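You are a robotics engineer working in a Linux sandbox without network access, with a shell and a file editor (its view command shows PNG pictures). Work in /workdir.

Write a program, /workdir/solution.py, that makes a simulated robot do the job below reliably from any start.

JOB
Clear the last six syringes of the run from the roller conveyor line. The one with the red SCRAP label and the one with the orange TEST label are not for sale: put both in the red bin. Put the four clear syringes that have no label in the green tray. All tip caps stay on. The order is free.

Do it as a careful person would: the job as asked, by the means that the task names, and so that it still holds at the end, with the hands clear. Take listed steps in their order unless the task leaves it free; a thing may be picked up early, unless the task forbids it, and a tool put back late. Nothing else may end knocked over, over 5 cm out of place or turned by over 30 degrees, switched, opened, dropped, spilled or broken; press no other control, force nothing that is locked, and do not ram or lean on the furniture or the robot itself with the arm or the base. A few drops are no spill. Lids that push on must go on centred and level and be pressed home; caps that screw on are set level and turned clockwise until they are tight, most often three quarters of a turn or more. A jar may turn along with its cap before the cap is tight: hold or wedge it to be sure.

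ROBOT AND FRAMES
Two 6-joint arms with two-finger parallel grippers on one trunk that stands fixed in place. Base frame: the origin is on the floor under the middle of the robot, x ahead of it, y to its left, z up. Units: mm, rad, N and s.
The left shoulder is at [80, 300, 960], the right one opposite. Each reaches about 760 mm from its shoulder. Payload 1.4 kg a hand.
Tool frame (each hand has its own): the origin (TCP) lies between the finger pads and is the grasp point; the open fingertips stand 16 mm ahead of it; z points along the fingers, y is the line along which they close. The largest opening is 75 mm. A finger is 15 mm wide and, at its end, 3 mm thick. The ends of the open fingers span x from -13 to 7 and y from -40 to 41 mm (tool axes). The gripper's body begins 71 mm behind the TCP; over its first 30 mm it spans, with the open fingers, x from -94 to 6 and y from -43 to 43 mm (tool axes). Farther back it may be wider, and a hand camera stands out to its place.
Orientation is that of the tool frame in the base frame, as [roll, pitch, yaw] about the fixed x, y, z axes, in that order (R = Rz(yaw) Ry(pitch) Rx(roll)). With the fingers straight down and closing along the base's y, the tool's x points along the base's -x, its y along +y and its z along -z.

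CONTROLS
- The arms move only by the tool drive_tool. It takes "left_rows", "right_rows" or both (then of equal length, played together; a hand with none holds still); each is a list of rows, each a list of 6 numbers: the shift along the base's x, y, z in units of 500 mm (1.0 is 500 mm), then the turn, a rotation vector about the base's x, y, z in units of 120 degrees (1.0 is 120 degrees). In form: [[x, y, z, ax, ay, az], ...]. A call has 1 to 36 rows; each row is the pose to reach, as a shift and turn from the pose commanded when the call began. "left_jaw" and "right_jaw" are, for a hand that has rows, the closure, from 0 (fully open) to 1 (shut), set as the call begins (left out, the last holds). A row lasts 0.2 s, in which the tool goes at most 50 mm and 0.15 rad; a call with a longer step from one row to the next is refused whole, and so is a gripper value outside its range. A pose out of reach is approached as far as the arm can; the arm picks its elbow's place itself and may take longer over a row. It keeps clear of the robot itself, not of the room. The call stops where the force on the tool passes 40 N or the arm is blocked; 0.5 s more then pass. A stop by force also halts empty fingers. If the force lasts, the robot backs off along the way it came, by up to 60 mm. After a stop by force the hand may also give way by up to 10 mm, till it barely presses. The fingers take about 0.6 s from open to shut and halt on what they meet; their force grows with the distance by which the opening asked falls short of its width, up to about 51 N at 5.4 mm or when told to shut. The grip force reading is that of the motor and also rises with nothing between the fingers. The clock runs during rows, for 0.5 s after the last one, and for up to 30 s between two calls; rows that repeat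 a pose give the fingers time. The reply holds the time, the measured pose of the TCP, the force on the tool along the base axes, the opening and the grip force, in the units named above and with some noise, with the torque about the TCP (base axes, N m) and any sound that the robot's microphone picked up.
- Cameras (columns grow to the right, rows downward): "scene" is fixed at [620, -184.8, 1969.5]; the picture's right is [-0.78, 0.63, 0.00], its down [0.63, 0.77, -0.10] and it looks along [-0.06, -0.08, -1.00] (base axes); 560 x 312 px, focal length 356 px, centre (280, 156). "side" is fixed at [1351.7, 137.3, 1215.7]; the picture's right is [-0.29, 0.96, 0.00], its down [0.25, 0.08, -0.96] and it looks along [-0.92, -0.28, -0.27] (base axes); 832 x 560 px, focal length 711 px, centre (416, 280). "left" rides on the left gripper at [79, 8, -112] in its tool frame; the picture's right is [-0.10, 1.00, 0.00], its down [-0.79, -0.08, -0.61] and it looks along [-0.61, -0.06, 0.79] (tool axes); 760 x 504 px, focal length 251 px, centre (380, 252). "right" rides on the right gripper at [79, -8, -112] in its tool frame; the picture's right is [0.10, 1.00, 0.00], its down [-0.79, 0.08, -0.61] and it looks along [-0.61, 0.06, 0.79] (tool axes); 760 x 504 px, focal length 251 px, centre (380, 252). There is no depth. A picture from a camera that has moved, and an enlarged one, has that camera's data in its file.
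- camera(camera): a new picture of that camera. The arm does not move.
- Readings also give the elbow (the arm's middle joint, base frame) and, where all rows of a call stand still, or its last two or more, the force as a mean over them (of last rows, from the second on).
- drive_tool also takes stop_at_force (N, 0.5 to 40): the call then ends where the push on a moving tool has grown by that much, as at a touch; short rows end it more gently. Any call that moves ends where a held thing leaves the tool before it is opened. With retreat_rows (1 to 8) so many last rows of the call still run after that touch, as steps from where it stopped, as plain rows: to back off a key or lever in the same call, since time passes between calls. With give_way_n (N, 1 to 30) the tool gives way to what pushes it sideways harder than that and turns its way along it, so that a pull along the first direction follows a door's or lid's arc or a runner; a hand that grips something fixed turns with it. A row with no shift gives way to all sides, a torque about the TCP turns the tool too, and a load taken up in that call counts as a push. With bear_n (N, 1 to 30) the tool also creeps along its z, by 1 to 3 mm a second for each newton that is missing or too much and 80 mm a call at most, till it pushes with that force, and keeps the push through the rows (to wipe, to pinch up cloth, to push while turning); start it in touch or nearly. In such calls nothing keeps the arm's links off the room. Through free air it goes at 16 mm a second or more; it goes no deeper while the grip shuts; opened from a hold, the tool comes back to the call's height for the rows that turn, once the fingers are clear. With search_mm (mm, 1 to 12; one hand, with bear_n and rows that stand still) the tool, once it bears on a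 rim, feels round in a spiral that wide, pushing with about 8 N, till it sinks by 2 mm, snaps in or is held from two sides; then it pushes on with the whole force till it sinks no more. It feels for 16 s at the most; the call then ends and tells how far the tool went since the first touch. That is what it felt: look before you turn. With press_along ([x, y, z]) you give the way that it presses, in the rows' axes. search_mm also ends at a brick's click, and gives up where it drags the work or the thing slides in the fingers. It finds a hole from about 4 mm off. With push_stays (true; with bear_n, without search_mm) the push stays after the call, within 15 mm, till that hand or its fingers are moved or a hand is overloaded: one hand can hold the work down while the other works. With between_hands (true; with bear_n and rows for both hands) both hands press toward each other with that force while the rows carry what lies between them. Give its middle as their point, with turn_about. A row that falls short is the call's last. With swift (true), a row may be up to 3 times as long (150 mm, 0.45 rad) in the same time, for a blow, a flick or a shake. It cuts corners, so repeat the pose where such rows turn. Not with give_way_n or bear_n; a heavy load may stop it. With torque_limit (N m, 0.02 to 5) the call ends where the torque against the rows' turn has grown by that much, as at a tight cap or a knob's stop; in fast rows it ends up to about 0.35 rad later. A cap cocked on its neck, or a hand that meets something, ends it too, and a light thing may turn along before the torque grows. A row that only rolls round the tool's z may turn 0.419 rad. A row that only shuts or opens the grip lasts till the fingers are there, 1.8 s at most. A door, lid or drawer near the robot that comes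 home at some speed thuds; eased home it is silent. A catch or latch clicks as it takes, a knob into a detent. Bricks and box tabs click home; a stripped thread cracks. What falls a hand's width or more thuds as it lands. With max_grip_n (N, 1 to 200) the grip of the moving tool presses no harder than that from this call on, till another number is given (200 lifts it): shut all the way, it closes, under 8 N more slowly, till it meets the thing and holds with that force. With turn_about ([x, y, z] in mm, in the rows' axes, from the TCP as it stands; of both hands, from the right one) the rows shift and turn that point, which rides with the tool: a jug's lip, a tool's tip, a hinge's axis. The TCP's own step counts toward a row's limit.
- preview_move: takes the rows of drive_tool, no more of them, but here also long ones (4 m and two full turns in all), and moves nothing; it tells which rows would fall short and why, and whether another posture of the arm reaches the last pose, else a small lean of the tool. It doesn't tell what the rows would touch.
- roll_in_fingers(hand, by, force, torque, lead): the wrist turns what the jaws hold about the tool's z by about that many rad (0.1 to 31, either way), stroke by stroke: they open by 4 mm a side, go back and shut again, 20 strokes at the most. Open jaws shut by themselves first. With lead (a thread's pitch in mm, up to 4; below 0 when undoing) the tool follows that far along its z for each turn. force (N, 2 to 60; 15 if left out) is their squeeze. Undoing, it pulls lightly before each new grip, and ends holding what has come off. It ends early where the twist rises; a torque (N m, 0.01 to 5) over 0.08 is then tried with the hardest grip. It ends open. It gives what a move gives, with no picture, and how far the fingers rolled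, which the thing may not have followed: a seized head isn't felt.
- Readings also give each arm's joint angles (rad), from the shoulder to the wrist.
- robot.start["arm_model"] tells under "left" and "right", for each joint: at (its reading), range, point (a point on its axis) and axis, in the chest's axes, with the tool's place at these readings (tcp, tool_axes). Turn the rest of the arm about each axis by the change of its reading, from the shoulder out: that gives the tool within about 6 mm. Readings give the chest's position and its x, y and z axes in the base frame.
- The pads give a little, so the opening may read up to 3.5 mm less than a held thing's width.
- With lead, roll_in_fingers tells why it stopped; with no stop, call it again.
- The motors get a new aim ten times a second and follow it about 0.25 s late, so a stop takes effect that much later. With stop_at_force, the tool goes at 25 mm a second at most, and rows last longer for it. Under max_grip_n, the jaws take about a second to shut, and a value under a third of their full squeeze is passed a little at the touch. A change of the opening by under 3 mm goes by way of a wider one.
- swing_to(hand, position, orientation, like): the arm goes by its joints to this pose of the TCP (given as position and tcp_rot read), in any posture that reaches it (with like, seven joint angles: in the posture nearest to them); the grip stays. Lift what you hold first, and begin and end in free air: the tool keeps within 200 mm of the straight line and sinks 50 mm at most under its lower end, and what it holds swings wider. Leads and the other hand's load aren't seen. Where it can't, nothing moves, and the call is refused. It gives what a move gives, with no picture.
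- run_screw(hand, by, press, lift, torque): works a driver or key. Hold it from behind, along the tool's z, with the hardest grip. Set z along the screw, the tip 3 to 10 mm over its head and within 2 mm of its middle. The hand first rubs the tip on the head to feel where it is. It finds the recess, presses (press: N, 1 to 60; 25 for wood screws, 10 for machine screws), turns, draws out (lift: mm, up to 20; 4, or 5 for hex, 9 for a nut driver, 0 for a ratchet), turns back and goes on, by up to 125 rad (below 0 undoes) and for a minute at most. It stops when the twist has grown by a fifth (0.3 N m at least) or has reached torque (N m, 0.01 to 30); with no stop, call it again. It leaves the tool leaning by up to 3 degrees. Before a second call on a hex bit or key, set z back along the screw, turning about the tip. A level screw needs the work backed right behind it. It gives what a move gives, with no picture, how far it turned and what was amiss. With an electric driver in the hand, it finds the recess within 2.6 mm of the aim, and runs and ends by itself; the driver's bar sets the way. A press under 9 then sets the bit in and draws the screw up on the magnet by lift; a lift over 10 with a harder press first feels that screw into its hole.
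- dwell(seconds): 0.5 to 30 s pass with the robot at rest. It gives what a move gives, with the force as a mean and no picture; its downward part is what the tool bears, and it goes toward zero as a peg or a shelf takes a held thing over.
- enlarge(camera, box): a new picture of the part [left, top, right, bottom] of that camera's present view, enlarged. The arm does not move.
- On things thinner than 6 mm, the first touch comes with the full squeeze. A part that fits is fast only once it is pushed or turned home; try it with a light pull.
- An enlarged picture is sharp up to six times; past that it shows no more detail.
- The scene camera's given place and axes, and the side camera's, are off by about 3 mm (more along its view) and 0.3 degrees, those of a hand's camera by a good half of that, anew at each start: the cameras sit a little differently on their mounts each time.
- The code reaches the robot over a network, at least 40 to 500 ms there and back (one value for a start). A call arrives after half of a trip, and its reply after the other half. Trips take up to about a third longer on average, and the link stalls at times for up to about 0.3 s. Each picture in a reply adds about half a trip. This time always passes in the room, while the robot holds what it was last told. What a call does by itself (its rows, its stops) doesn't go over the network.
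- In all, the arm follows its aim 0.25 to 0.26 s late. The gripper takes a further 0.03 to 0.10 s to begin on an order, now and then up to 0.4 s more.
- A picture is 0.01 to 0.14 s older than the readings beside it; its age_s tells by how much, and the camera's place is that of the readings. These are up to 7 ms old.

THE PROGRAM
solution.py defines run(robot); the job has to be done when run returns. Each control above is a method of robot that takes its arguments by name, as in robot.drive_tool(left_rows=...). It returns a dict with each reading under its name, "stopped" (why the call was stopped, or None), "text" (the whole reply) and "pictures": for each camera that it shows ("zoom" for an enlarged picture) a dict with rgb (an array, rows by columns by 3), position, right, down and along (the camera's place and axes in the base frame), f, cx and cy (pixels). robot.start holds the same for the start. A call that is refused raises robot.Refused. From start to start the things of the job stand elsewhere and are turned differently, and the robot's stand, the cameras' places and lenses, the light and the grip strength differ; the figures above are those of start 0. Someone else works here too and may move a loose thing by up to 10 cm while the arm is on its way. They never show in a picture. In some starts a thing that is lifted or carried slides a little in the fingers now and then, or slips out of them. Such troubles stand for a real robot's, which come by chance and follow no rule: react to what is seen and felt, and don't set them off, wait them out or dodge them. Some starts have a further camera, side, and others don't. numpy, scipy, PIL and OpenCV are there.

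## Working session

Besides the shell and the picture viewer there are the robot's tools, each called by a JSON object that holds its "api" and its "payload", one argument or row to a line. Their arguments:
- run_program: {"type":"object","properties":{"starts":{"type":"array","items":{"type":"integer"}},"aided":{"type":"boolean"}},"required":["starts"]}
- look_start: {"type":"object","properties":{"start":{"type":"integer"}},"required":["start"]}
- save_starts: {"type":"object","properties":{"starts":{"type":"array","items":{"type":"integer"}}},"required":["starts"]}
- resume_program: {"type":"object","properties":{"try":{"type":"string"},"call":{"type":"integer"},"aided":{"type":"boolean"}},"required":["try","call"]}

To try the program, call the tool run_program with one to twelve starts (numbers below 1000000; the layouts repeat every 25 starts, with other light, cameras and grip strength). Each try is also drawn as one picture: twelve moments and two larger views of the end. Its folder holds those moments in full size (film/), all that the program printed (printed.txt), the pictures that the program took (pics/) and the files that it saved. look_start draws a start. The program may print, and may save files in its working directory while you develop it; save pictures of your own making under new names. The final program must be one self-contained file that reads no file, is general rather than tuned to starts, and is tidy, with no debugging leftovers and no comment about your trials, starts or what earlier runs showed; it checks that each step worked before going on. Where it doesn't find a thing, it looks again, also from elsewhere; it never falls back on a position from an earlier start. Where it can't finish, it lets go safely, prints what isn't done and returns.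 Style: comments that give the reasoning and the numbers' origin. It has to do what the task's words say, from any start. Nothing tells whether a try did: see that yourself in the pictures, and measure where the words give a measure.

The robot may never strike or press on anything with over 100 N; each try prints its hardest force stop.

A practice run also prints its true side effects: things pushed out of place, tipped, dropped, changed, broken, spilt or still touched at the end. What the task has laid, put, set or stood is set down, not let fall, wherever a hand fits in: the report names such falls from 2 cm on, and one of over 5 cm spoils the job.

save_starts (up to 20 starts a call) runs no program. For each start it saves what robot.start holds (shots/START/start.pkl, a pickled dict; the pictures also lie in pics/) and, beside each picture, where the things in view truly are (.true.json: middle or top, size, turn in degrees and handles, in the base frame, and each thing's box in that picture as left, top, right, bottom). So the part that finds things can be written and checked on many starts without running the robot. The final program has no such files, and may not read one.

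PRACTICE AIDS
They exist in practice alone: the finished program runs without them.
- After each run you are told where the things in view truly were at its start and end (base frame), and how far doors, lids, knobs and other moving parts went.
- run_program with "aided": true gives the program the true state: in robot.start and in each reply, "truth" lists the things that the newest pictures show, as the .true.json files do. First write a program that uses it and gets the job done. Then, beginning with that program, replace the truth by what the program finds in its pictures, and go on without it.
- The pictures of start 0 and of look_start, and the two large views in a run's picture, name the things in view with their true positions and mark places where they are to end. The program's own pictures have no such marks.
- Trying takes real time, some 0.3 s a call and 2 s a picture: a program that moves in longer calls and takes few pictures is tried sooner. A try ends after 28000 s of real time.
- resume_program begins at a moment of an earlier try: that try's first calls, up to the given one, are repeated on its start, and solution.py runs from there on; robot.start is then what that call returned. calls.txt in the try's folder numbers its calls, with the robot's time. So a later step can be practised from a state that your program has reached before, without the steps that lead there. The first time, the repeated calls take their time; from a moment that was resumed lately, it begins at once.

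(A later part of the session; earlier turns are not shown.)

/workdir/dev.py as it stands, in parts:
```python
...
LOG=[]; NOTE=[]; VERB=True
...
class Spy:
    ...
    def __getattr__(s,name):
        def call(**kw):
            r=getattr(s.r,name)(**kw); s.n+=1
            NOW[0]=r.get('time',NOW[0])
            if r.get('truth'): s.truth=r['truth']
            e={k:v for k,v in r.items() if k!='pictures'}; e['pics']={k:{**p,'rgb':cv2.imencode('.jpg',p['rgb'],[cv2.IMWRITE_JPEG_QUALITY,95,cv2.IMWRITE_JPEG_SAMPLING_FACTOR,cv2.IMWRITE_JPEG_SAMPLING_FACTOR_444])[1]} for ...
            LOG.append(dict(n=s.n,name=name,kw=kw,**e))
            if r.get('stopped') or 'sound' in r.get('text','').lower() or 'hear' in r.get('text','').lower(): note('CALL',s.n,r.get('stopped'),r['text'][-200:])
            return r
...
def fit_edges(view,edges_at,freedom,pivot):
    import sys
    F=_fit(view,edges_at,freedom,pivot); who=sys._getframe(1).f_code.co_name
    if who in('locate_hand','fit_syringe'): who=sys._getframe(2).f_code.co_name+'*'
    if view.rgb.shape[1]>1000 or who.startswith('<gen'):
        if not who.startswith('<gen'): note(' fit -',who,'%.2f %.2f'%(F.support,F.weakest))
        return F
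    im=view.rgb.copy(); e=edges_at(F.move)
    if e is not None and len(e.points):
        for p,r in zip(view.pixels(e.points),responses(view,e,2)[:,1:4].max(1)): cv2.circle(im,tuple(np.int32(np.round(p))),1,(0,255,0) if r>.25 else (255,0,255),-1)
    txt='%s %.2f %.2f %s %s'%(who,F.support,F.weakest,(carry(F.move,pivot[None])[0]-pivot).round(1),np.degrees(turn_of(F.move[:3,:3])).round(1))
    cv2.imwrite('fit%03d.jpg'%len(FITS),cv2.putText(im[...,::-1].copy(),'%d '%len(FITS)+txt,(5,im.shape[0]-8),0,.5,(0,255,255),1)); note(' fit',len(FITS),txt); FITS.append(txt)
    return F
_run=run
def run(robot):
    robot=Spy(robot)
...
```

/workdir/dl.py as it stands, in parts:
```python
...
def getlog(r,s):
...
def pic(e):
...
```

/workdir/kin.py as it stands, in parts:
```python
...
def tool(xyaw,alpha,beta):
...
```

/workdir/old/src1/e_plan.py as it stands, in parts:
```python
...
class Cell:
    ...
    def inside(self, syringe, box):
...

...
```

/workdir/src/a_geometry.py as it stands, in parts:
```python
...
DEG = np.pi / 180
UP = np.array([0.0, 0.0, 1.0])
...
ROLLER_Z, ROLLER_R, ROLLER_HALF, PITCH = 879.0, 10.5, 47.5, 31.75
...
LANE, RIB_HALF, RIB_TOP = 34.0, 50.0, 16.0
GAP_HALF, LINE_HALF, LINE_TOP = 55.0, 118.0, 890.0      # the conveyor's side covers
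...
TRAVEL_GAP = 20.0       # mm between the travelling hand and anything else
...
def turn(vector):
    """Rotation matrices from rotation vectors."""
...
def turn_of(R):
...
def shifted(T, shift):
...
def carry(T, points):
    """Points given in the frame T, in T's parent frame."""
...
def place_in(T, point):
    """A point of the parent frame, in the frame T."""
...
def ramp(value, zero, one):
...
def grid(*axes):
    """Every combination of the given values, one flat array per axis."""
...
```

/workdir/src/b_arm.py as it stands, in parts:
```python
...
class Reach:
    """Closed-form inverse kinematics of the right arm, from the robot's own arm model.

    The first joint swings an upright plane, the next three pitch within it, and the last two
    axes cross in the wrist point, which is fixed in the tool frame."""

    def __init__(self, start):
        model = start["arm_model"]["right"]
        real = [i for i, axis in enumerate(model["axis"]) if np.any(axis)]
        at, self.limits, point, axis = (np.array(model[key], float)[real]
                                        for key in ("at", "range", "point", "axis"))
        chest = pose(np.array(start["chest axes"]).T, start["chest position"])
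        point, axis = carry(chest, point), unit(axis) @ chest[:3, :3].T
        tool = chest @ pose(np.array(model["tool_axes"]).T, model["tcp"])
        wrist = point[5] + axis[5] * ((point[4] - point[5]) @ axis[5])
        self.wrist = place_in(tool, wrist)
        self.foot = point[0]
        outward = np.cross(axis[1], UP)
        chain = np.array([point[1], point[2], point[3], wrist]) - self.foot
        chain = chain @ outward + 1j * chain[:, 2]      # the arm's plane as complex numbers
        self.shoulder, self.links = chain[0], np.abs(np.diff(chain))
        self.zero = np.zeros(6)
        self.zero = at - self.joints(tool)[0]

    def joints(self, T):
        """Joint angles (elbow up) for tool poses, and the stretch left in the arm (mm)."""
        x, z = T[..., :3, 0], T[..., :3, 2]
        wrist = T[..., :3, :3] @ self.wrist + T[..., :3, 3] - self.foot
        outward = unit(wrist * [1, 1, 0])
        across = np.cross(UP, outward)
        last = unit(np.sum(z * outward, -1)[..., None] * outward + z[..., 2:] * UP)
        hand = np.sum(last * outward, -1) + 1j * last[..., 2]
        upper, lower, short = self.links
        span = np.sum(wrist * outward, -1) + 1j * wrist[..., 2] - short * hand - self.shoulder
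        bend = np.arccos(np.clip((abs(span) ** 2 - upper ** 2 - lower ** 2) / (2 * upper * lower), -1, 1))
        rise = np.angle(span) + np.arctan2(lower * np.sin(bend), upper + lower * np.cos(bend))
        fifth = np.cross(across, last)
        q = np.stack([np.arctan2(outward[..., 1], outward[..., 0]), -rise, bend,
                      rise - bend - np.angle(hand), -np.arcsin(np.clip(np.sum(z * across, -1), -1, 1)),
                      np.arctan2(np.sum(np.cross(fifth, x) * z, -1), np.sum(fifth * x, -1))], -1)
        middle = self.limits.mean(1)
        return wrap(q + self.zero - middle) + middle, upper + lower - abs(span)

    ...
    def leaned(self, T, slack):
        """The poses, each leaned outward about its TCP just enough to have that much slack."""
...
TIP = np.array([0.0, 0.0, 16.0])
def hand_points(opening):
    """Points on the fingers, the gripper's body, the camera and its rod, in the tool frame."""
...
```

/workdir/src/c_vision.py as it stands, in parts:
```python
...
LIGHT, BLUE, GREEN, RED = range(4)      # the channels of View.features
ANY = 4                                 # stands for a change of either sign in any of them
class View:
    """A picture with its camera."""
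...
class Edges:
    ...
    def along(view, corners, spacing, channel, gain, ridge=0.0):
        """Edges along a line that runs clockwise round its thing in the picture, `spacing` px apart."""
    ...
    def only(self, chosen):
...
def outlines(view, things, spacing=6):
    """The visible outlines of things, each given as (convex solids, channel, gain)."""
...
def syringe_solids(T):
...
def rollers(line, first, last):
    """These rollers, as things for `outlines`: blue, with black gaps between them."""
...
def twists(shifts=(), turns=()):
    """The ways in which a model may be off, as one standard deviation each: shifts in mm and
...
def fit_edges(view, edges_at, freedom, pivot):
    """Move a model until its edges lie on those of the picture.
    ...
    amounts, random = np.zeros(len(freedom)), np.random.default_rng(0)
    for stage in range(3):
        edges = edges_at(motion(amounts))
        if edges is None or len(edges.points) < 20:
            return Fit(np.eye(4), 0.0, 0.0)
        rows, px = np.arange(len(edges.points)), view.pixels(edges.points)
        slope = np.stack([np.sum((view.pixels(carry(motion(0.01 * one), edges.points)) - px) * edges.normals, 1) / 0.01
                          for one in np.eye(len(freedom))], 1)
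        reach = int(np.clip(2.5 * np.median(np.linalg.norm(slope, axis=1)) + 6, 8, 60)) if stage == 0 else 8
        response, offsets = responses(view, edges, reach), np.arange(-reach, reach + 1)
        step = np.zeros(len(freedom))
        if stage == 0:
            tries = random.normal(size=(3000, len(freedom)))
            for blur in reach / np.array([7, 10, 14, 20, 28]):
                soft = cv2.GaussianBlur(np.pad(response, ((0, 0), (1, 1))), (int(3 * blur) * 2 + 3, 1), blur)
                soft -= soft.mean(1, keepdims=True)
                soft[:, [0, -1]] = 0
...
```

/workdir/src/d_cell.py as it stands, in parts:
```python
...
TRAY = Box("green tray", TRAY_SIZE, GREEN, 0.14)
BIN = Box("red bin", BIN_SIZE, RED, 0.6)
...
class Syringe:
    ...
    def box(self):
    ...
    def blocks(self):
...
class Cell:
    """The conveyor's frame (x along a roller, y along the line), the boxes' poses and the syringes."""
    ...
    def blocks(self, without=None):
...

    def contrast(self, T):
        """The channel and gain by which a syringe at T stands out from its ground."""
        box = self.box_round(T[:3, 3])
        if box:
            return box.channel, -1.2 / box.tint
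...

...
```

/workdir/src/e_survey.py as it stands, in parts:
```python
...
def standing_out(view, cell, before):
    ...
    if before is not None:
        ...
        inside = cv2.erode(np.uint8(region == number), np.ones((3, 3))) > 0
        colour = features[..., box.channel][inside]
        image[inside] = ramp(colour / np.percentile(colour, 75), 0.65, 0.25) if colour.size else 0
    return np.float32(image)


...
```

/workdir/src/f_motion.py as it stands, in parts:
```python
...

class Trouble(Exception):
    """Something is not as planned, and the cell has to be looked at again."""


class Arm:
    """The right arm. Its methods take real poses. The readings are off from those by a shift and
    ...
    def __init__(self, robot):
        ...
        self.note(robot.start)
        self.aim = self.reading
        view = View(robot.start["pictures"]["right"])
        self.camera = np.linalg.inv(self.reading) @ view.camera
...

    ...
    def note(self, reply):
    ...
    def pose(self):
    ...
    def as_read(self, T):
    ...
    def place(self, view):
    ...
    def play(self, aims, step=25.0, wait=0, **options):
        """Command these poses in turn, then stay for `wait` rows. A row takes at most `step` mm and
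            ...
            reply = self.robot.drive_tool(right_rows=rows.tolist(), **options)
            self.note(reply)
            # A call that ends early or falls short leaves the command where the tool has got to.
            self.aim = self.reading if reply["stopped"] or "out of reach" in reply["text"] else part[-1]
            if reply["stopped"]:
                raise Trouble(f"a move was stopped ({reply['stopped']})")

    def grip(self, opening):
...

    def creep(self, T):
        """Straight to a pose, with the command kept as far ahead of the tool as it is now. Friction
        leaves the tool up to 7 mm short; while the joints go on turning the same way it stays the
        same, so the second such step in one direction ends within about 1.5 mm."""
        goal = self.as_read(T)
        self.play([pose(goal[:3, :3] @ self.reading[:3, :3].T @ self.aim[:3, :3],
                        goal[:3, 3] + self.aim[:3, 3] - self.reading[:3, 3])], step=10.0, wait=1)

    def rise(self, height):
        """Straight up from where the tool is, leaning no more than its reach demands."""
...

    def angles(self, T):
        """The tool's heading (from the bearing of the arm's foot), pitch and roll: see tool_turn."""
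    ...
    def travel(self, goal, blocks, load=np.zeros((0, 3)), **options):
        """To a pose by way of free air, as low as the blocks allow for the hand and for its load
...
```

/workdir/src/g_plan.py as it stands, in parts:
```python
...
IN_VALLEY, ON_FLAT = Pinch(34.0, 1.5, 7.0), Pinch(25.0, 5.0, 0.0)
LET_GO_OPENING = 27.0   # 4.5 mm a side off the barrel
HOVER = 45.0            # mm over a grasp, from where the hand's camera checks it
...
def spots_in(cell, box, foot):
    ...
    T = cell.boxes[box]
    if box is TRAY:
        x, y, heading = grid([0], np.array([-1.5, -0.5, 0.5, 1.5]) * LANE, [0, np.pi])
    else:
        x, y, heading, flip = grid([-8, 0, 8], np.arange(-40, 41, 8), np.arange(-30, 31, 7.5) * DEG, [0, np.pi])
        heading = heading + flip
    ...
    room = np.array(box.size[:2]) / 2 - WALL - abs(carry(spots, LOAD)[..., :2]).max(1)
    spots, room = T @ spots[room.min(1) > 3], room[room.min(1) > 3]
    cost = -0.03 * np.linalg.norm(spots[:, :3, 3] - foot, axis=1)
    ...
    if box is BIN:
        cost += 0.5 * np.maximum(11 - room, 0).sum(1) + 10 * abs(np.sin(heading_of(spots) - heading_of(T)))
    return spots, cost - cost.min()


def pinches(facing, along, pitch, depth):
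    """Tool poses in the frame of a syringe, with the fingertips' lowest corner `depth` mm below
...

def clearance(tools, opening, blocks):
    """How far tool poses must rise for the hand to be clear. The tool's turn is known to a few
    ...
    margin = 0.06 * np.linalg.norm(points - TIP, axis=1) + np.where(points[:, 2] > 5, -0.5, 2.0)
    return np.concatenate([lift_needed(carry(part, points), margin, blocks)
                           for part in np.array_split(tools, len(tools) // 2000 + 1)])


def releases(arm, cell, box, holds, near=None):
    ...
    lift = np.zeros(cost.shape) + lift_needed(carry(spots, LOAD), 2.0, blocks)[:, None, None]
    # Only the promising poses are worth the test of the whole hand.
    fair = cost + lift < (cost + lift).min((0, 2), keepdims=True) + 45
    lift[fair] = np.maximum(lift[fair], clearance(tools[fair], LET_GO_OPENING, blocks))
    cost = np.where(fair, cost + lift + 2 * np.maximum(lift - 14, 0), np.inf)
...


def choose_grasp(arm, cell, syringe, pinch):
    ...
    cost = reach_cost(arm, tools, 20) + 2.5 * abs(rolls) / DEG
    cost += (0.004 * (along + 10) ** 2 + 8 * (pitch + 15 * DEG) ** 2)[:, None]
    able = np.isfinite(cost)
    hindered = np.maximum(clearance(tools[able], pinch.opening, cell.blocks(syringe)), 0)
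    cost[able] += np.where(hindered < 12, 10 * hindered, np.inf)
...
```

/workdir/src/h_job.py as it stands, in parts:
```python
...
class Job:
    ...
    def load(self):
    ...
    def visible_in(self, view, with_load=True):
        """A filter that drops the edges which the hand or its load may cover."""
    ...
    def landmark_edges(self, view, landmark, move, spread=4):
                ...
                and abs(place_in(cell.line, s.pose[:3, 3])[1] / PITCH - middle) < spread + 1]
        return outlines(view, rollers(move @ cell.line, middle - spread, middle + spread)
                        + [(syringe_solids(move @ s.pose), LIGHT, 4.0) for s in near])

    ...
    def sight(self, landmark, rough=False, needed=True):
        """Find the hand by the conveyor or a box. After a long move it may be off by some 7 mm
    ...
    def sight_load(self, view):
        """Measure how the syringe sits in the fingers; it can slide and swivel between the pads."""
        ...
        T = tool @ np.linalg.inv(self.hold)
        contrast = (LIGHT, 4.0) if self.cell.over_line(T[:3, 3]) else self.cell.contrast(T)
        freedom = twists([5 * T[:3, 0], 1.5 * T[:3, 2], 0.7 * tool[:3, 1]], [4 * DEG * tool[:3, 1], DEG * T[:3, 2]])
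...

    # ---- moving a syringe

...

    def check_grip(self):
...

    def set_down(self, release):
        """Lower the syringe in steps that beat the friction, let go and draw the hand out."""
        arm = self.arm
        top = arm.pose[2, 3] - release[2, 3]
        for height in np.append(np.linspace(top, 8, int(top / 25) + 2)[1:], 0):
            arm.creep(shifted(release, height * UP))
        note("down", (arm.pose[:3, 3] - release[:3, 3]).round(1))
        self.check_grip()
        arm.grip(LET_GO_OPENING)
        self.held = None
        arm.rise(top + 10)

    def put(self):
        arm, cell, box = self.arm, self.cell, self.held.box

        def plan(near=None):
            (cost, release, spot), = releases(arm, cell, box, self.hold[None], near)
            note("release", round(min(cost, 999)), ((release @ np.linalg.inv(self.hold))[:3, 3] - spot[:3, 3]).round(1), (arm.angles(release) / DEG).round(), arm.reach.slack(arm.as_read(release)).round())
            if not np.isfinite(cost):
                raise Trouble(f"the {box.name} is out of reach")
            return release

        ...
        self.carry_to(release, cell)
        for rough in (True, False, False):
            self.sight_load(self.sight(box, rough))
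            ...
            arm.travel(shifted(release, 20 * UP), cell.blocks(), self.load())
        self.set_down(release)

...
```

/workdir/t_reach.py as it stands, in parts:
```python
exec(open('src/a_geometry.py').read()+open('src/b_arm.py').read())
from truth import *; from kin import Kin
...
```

```bash
cd /workdir; python - <<'E'
def sub(f,a,b,n=1):
    s=open(f).read(); assert s.count(a)>=1,(f,a); open(f,'w').write(s.replace(a,b) if n==0 else s.replace(a,b,n))
A='src/a_geometry.py'; B='src/b_arm.py'; C='src/c_vision.py'; D='src/d_cell.py'; S='src/e_survey.py'; M='src/f_motion.py'; P='src/g_plan.py'; J='src/h_job.py'
sub(C,"reach = int(np.clip(2.5 * np.median(np.linalg.norm(slope, axis=1)) + 6, 8, 60)) if stage == 0 else 8",
"reach = int(np.clip(2.5 * np.percentile(np.linalg.norm(slope, axis=1), 92) + 6, 8, 60)) if stage == 0 else 8")
# forward kinematics
sub(B,"        self.zero = np.zeros(6)\n","        self.point, self.axis, self.at, self.home = point, axis, at, tool\n        self.zero = np.zeros(6)\n")
sub(B,'''    def joints(self, T):''','''    def tool(self, q):
        """The tool's pose at these joint angles."""
        T = np.eye(4)
        for point, R in zip(self.point, turn(self.axis * (q - self.at)[:, None])):
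            T = T @ pose(R, point - R @ point)
        return T @ self.home

    def joints(self, T):''')
sub(B,"Closed-form inverse kinematics of","Closed-form kinematics of")
sub(M,"class Trouble(","""# Friction holds each joint this far (rad) behind its command, in the way that it last turned;
# fitted to commanded and read poses.
DEAD_BAND = np.array([2.0, 13.0, 7.0, 5.5, 4.5, 4.0]) / 1000


class Trouble(""")
sub(M,"        self.aim = self.reading\n","        self.aim, self.lag = self.reading, np.zeros(6)\n")
sub(M,'''            self.note(reply)
            # A call''','''            self.note(reply)
            for change in np.diff(self.reach.joints(np.array([self.aim, *part]))[0], axis=0):
                self.lag = np.clip(self.lag + change, -DEAD_BAND, DEAD_BAND)
            # A call''')
s=open(M).read(); a=s.index('    def creep('); b=s.index('    def rise(')
s=s[:a]+'''    def creep(self, T):
        """A short way to a pose, to within about 2 mm. The command keeps its present lead over the
        tool, which bears the arm's weight, and crosses the dead band of each joint that turns back."""
        goal, now, aim = self.reach.joints(np.array([*self.reach.leaned(self.as_read(T[None]), 4), self.reading, self.aim]))[0]
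        lag = np.clip(self.lag + 4 * (goal - now), -DEAD_BAND, DEAD_BAND)
        change = self.reach.tool(aim + goal - now + lag - self.lag) @ np.linalg.inv(self.reach.tool(aim))
        self.play([change @ self.aim], step=10.0, wait=1)

'''+s[b:]
open(M,'w').write(s)
# rollers hidden by the cover
sub(D,'''    def contrast(self, T):''','''    def above_covers(self, edges, eye):
        """Those edges on the conveyor that its side covers do not hide from the eye."""
        points, eye = place_in(self.line, edges.points), place_in(self.line, eye)
        part = np.clip((GAP_HALF - np.sign(eye[0]) * points[:, 0]) / np.maximum(abs(eye[0] - points[:, 0]), 1), 0, 1)
        return edges.only(points[:, 2] + part * (eye[2] - points[:, 2]) > LINE_TOP - ROLLER_Z)

    def contrast(self, T):''')
sub(J,'''        return outlines(view, rollers(move @ cell.line, middle - spread, middle + spread)
                        + [(syringe_solids(move @ s.pose), LIGHT, 4.0) for s in near])''',
'''        edges = outlines(view, rollers(move @ cell.line, middle - spread, middle + spread)
                         + [(syringe_solids(move @ s.pose), LIGHT, 4.0) for s in near])
        return edges and Cell(move @ cell.line).above_covers(edges, view.eye)''')
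E
cat > replay.py <<'E'
"Replays a logged run through the present code as far as the calls are of the same kind; rows are ignored."
from dl import *
import re
exec(open('/workdir/src/h_job.py').read())
def hand_views(r,s):
    st,L=getlog(r,s); out=[]; last=None
    for e in L:
        if e['name']=='drive_tool': last=e
        if e['name']=='camera' and e['kw']['camera']=='right': out.append((e,last))
    return st,out
E
cat > t_load.py <<'E'
from replay import *
class R: pass
for a in sys.argv[1:]:
    r,s=map(int,a.split(':')); st,V=hand_views(r,s); rb=R(); rb.start=st; job=Job(rb); arm=job.arm; T=None
    for e,last in V:
        if not 13<last['right_width']<19.5: T=None; continue
        arm.note(last); view=View(pic(e)); arm.reading=view.camera@np.linalg.inv(arm.camera); arm.place(view); tool=arm.pose
        vis=job.visible_in(view,False)
        def fit(T,con,k=1): 
            T=tool@T; fr=twists([5*k*T[:3,0],1.5*T[:3,2],0.7*tool[:3,1]],[4*k*DEG*tool[:3,1],DEG*T[:3,2]])
            F=fit_edges(view,lambda m:vis(outlines(view,[(syringe_solids(m@T),*con)],3)),fr,carry(tool,TIP[None])[0]); return F,np.linalg.inv(tool)@F.move@T
        if T is None:
            c=[fit(np.linalg.inv(H),(LIGHT,4.)) for H in pinches(*grid([np.pi],[-30,-15,0,12,22],np.array([-45,-34,-22,-10])*DEG),1.5)]
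            F,T=max(c,key=lambda c:c[0].support); print('\n',a,'%.2f'%F.support,end=' ')
        for con in ((ANY,3.),(ANY,1.5)):
            F,U=fit(T,con,1.5); d=np.linalg.inv(T)@U; print('%.2f/%.2f %4.1f %4.1f'%(F.support,F.weakest,d[0,3],turn_of(d[:3,:3])[1]/DEG),end=' ')
        print(end='| ')
E
python t_load.py 11:26 11:47
```

```text
 11:26 0.40 0.56/0.45 -9.9  6.3 0.39/0.33 -4.3 -0.7 | 0.49/0.19  3.0  7.3 0.36/0.14  3.1  7.2 | 0.43/0.13  3.2  6.3 0.37/0.08  2.3  6.6 | 
 11:26 0.41 0.52/0.38 -6.3  2.8 0.45/0.33 -6.2  2.8 | 0.34/0.19 -2.1 -4.9 0.28/0.12 -2.7 -4.8 | 0.46/0.10 16.7 -13.2 0.38/0.05  9.1 -10.7 | 
 11:26 0.49 0.56/0.10 -0.3  6.6 0.34/0.05  5.8 -11.8 | 0.63/0.24 -7.0  0.7 0.59/0.14 -6.8  0.9 | 0.34/0.04 18.8 -29.3 0.24/0.00 21.7 -15.8 | 
 11:26 0.50 0.44/0.09 -12.7  7.6 0.39/0.10 -10.6  5.7 | 0.50/0.14  8.7 -6.2 0.36/0.08  7.5 -5.7 | 0.26/0.10  9.4 -7.0 0.19/0.04  9.4 -6.9 | 
 11:26 0.54 0.65/0.32 -0.3 -0.6 0.54/0.23  0.1 -0.4 | 0.37/0.15  2.5  8.8 0.29/0.01  2.6  8.7 | 0.51/0.03 14.5 -14.1 0.49/0.05 10.0 -8.9 | 
 11:26 0.45 0.54/0.27 -3.9 -0.8 0.48/0.22 -3.5 -1.2 | 0.39/0.12 17.6 -15.1 0.26/0.08 18.2 -16.9 | 0.29/0.12 19.5 -13.6 0.25/0.11 19.7 -13.9 | 
 11:47 0.44 0.50/0.32 -2.3  2.2 0.43/0.33 -1.5 -4.9 | 0.39/0.10 12.2 -17.4 0.26/0.02  9.4 -15.5 | 0.28/0.05 26.5 -15.3 0.29/0.03 -6.3  2.4 | 
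 11:47 0.40 0.43/0.13 16.3 10.1 0.45/0.17 20.4  7.1 | 0.61/0.41  8.3  8.7 0.49/0.34 14.2  7.2 | 0.38/0.22 11.2 11.6 0.37/0.23 11.9 12.0 | 
 11:47 0.47 0.51/0.14 -8.1  7.2 0.41/0.11 -8.0  7.0 | 0.45/0.15 16.3 -20.1 0.29/0.06 17.4 -18.6 | 0.27/0.12 -15.6 18.4 0.25/0.05 -15.3 16.8 | 
 11:47 0.46 0.45/0.18 -5.4  3.2 0.40/0.09 -5.5  3.9 | 0.40/0.09 15.3  7.3 0.27/0.05 16.0  6.5 | 0.41/0.12 22.1 -6.9 0.35/0.00 19.9 -8.1 | 
 11:47 0.56 0.60/0.31 -19.9 -7.9 0.55/0.11 -20.3 -7.5 | 0.70/0.19  2.4 -5.0 0.59/0.16  2.2 -5.6 | 0.23/0.08 18.8 -3.3 0.06/0.03 20.8  4.7 | 
 11:47 0.49 0.54/0.26 -4.1 -2.9 0.49/0.24 -3.8 -3.2 | 0.50/0.23  0.4 -11.6 0.30/0.11 -11.6 -14.3 | 0.43/0.13 -3.6 -21.2 0.36/0.12 -2.4 -20.6 | 
```

```bash
cd /workdir; sed -i 's/grid(\[np.pi\],/grid([0],/' t_load.py; python t_load.py 11:26 11:47 11:27
```

```text
 11:26 0.92 0.95/0.90  1.9 -0.2 0.95/0.90  1.7 -0.2 | 0.89/0.69  3.8 -2.5 0.81/0.57  3.9 -2.4 | 0.87/0.62  3.7 -2.4 0.82/0.54  4.0 -2.4 | 
 11:26 0.98 0.94/0.90 -2.2  0.5 0.94/0.90 -2.0  0.4 | 1.00/1.00 -0.3 -0.1 0.78/0.39 -0.4  3.7 | 0.97/0.87 -0.4  0.1 0.86/0.26 -0.1  0.2 | 
 11:26 0.87 0.95/0.80 -0.8 -0.2 0.97/0.86 -0.7 -0.2 | 0.96/0.77 -1.1  0.4 0.85/0.54 -0.6 -0.2 | 0.95/0.85 -2.4  2.1 0.79/0.21 -2.2  1.9 | 
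 11:26 0.87 0.96/0.79 -0.9  0.1 0.97/0.79 -0.8  0.0 | 0.74/0.34 12.5 -4.2 0.74/0.31  4.0 -2.3 | 0.95/0.84 -1.7  1.1 0.94/0.84 -1.6  1.1 | 
 11:26 0.97 0.96/0.88  0.1 -0.1 0.96/0.88  0.1 -0.1 | 0.93/0.65 -0.5 -0.4 0.88/0.64 -0.1 -0.6 | 0.57/0.17  4.5 -0.3 0.46/0.07  3.3 -0.4 | 
 11:26 1.00 0.99/0.98 -0.1 -0.0 1.00/1.00  0.0 -0.1 | 0.93/0.84  3.1 -3.1 0.87/0.77  3.0 -3.0 | 0.97/0.88  0.4 -0.3 0.89/0.75  2.8 -3.0 | 
 11:47 0.99 0.97/0.97 -1.3  0.5 0.97/0.97 -1.1  0.5 | 0.88/0.79 -1.0 -0.1 0.84/0.45 -0.8 -0.1 | 0.94/0.74 -1.0  0.0 0.90/0.44 -0.8 -0.0 | 
 11:47 0.96 0.98/0.95 -0.5  0.0 0.99/0.97 -0.4 -0.0 | 0.93/0.84 -0.5 -0.2 0.77/0.54 -0.2 -0.3 | 0.93/0.83 -1.7  0.1 0.73/0.58 -1.4  0.0 | 
 11:47 0.88 0.95/0.72 -1.6  0.1 0.92/0.38 -1.4  0.1 | 0.97/0.91 -3.0  1.6 0.68/0.41 -2.5  1.0 | 0.96/0.89 -3.1  1.6 0.78/0.52 -2.8  1.4 | 
 11:47 0.90 0.97/0.84 -0.7 -0.2 0.93/0.77 -0.5 -0.2 | 0.70/0.46 -4.2  9.4 0.40/0.25 -4.1  9.0 | 0.94/0.77 -1.7  1.1 0.71/0.38 -1.5  1.0 | 
 11:47 0.76 0.98/0.95  0.0  0.7 0.99/0.95  0.1  0.7 | 0.86/0.70  0.2  1.6 0.82/0.56  0.4  1.6 | 0.90/0.72  0.1  4.0 0.77/0.56  0.2  3.3 | 
 11:47 0.97 0.98/0.93 -0.6  0.4 0.98/0.94 -0.5  0.4 | 0.98/0.91  0.4 -0.1 0.92/0.56  1.0 -0.7 | 0.89/0.43 -0.9  1.1 0.81/0.22 -0.2  0.4 | 
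 11:27 0.97 0.97/0.92 -0.5  0.3 0.97/0.89 -0.4  0.3 | 0.91/0.79 -2.0  1.2 0.77/0.36 -1.9  1.2 | 0.97/0.91 -2.0  1.2 0.83/0.19 -1.8  1.1 | 
 11:27 0.98 0.97/0.95 -0.0 -0.0 0.97/0.95  0.1 -0.0 | 0.95/0.87  0.6 -0.3 0.93/0.81  0.7 -0.3 | 0.94/0.51  0.4 -0.1 0.95/0.52  0.9 -0.7 | 
 11:27 0.97 0.96/0.87 -0.2  0.1 0.93/0.71 -0.1  0.1 | 0.89/0.70 -2.2  1.6 0.69/0.32 -1.8  1.5 | 0.84/0.69 -1.4  0.6 0.61/0.30 -0.8  0.3 | 
 11:27 0.96 0.95/0.86  1.7 -1.2 0.95/0.86  1.6 -1.1 | 0.95/0.80 -1.3  0.6 0.70/0.22 -2.3  2.6 | 0.91/0.83 -1.4  0.7 0.40/0.19 -2.0 -11.5 | 
 11:27 0.97 0.96/0.80  0.9 -0.5 0.93/0.69  1.0 -0.5 | 0.85/0.26 -3.5  8.0 0.69/0.16 -2.9  7.6 | 0.94/0.90 -0.3 -0.1 0.66/0.19 -0.2 -0.1 | 
 11:27 0.98 0.99/0.98  1.0 -0.4 0.99/0.98  1.1 -0.4 | 0.99/0.98  2.3 -0.6 0.93/0.43  2.4 -0.9 | 0.94/0.59  2.3 -0.7 0.94/0.54  2.5 -0.9 | 
```

```bash
cd /workdir; python - <<'E'
def sub(f,a,b,n=1):
    s=open(f).read(); assert s.count(a)>=1,(f,a); open(f,'w').write(s.replace(a,b) if n==0 else s.replace(a,b,n))
def between(f,a,b,new):
    s=open(f).read(); i=s.index(a); j=s.index(b,i); open(f,'w').write(s[:i]+new+s[j:])
A='src/a_geometry.py'; B='src/b_arm.py'; C='src/c_vision.py'; D='src/d_cell.py'; S='src/e_survey.py'; M='src/f_motion.py'; P='src/g_plan.py'; J='src/h_job.py'
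between(S,"        colour = features[..., box.channel][inside]","    return np.float32(image)",'''        if inside.any():
            colour, light = features[..., box.channel][inside], features[..., LIGHT][inside]
            # The hand is colourless too, but dark.
            image[inside] = ramp(colour / np.percentile(colour, 75), 0.65, 0.25) * ramp(light - np.median(light), -0.7, -0.45)
''')
sub(P,"LET_GO_OPENING = 27.0   # 4.5 mm a side off the barrel","LET_GO_OPENING = 25.0   # 3.5 mm a side off the barrel")
sub(P,"np.array([-1.5, -0.5, 0.5, 1.5]) * LANE, [0, np.pi])","[-1.5 * LANE + 2, -0.5 * LANE, 0.5 * LANE, 1.5 * LANE - 2], [0, np.pi])")
sub(P,"    if box is TRAY:\n","    if box is TRAY:\n        # The outer lanes are aimed at 2 mm inward, to give the flange as much room as the barrel.\n")
sub(P,'''    spots, room = T @ spots[room.min(1) > 3], room[room.min(1) > 3]''','''    fits = room.min(1) > (8 if box is BIN else 0)
    spots, room = T @ spots[fits], room[fits]''')
sub(P,"0.5 * np.maximum(11 - room, 0)","0.7 * np.maximum(14 - room, 0)")
sub(P,"grid([-8, 0, 8], np.arange(-40, 41, 8), np.arange(-30, 31, 7.5) * DEG, [0, np.pi])","grid([-5, 0, 5], np.arange(-37.5, 38, 7.5), np.arange(-30, 31, 6) * DEG, [0, np.pi])")
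between(P,"def clearance(","    return np.concatenate([lift_needed",'''def clearance(tools, opening, blocks, at_tips):
    """How far tool poses must rise for the hand to be clear, by `at_tips` mm at the fingertips.
    The tool's turn is known to a few degrees, so the margin grows with the distance from them."""
    points = hand_points(opening)
    margin = at_tips + 0.06 * np.linalg.norm(points - TIP, axis=1)
''')
sub(P,"clearance(tools[fair], LET_GO_OPENING, blocks))","clearance(tools[fair], LET_GO_OPENING, blocks, 3.5))")
sub(P,"    # Only the promising poses are worth the test of the whole hand.\n","    # Only the promising poses are worth the test of the whole hand. The fingertips must stay over\n    # the tray's ribs: opened within a lane, they would wedge there and lift the tray.\n")
sub(P,"clearance(tools[able], pinch.opening, cell.blocks(syringe))","clearance(tools[able], pinch.opening, cell.blocks(syringe), -0.5)")
sub(P,"8 * (pitch + 15 * DEG) ** 2","16 * (pitch + 15 * DEG) ** 2")
between(J,"        contrast = (LIGHT, 4.0) if","    # ---- moving a syringe",'''        freedom = twists([8 * T[:3, 0], 2 * T[:3, 2], 0.7 * tool[:3, 1]], [6 * DEG * tool[:3, 1], DEG * T[:3, 2]])
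        close, wide = (fit_edges(view, lambda move: visible(outlines(view, [(syringe_solids(move @ T), ANY, 3.5)], 3)),
                                 share * freedom, carry(tool, TIP[None])[0]) for share in (0.25, 1))
        # Seen almost end on, a slide and a swivel look alike; a big change needs better evidence.
        fit = wide if wide.support > close.support + 0.05 else close
        if fit.support < 0.6:
            raise Trouble("the syringe sits askew in the fingers")
        self.hold = np.linalg.inv(fit.move @ T) @ tool

''')
between(J,"    def set_down(","    def put(",'''    def set_down(self, release):
        """Lower the syringe, let go and draw the hand out. The joints are soft, so a collision
        shows as a lag long before the force reading tells; short steps keep it to a few newtons."""
        arm = self.arm
        top = arm.pose[2, 3] - release[2, 3]
        for height in np.linspace(top, 0, int(top / 13) + 2)[1:]:
            arm.creep(shifted(release, height * UP))
            note("down", (arm.pose[:3, 3] - release[:3, 3] - height * UP).round(1))
            if arm.pose[2, 3] > release[2, 3] + height + 7:
                raise Trouble("something is in the way of the syringe")
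        self.check_grip()
        arm.grip(LET_GO_OPENING)
        note("opened", arm.width)
        if arm.width < LET_GO_OPENING - 1.2:
            # Something holds the fingers from outside, and would be lifted along.
            arm.grip(arm.width - 3.2)
        self.held = None
        arm.rise(top + 20)

''')
between(J,"        for rough in (True, False, False):","        self.set_down(release)",'''        self.sight_load(self.sight(box, rough=True))
        release = plan(release)
        for _ in range(3):
            # Half way through the gap over the rim, the joints already bear as they will at the end.
            arm.travel(shifted(release, 20 * UP), cell.blocks(), self.load())
            arm.creep(pose(release[:3, :3], np.append(release[:2, 3], arm.pose[2, 3] - TRAVEL_GAP / 2)))
            self.sight_load(self.sight(box))
            release = plan(release)
            if np.linalg.norm(release[:2, 3] - arm.pose[:2, 3]) < 6:
                break
''')
sub('dev.py',"_run=run\n","""import copy
_look=Arm.look; JOB=[]; _init=Job.__init__
def init(s,r): JOB.append(s); _init(s,r)
def look(s):
    j=JOB[0]; v=_look(s); c=j.cell
    LOG[-1]['state']=copy.deepcopy(dict(shift=s.shift,twist=s.twist,width=s.width,hold=j.hold,held=j.held and (j.held.pose,j.held.labelled),line=c.line,boxes={b.name:T for b,T in c.boxes.items()},syr=[(y.pose,y.labelled) for y in c.syringes],fit=len(FITS))); return v
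Arm.look=look; Job.__init__=init
_run=run
""")
sub('dev.py',"note('CALL',s.n,r.get('stopped'),r['text'][-200:])","note('CALL',s.n,r.get('stopped'),r['text'][r['text'].find('heard'):][:60])")
sub('dev.py',"    cv2.imwrite('fit%03d","    cv2.imwrite('fit%03d")
E
python t_plan.py 0 13 4 14 23 1; ./mk.sh dev.py
```

```text
 0 T p-45 r-30 a 18 s15>r  0 d 8 s28|B p-45 r-13 a 18 s15>r  0 d 4 s59|T p-45 r -0 a 18 s24>r 18 d13 s32|T p-45 r -0 a 18 s66>r -6 d11 s28|T p-45 r -0 a 18 s99>r 18 d13 s30|B p-45 r -0 a -4 s99>r 18 d14 s51 1s
13 T p-45 r-30 a 18 s15>r  0 d 8 s40|B p-45 r-23 a-19 s17>r 30 d16 s40|T p-45 r -0 a 18 s24>r  0 d11 s54|T p-45 r -0 a  8 s59>r 12 d12 s36|T p-45 r -0 a -4 s86>r 24 d14 s33|B p-22 r -0 a  6 s32>r-24 d22 s44 2s
 4 T p-45 r -0 a-19 s38>r  0 d 8 s74|B p-45 r -0 a -4 s99>r-24 d28 s29|T p-37 r -0 a-20 s99>r  0 d 8 s54|T p-30 r -0 a -5 s99>r  0 d10 s43|T p-37 r -0 a -5 s99>r  0 d10 s42|B p-37 r -0 a -5 s97>r-36 d36 s24 1s
14 T p-45 r -0 a-19 s38>r  0 d 8 s89|B p-37 r -0 a -5 s84>r 30 d10 s54|T p-30 r -0 a -5 s99>r  0 d 8 s43|T p-30 r -0 a -5 s99>r  0 d10 s47|T p-37 r -0 a-20 s99>r  0 d10 s47|B p -8 r -0 a-21 s90>r-24 d16 s41 2s
23 T p-45 r -8 a -4 s23>r-18 d14 s72|B p-45 r -0 a-19 s52>r 36 d25 s33|T p-22 r -0 a -6 s61>r-24 d14 s39|T p-22 r -0 a-21 s96>r-36 d15 s53|T p -0 r -0 a-15 s54>r 36 d17 s31|B p -8 r -0 a-21 s84>r-36 d33 s39 1s
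 1 T p-37 r -0 a  7 s30>r-24 d14 s43|B p-45 r -0 a -4 s99>r -6 d 4 s73|T p-22 r -0 a-21 s92>r-18 d13 s56|T p-22 r -0 a-21 s99>r 36 d15 s61|T p-15 r -0 a-21 s99>r 36 d17 s42|B p-37 r -0 a -5 s97>r 18 d 4 s45 1s
```

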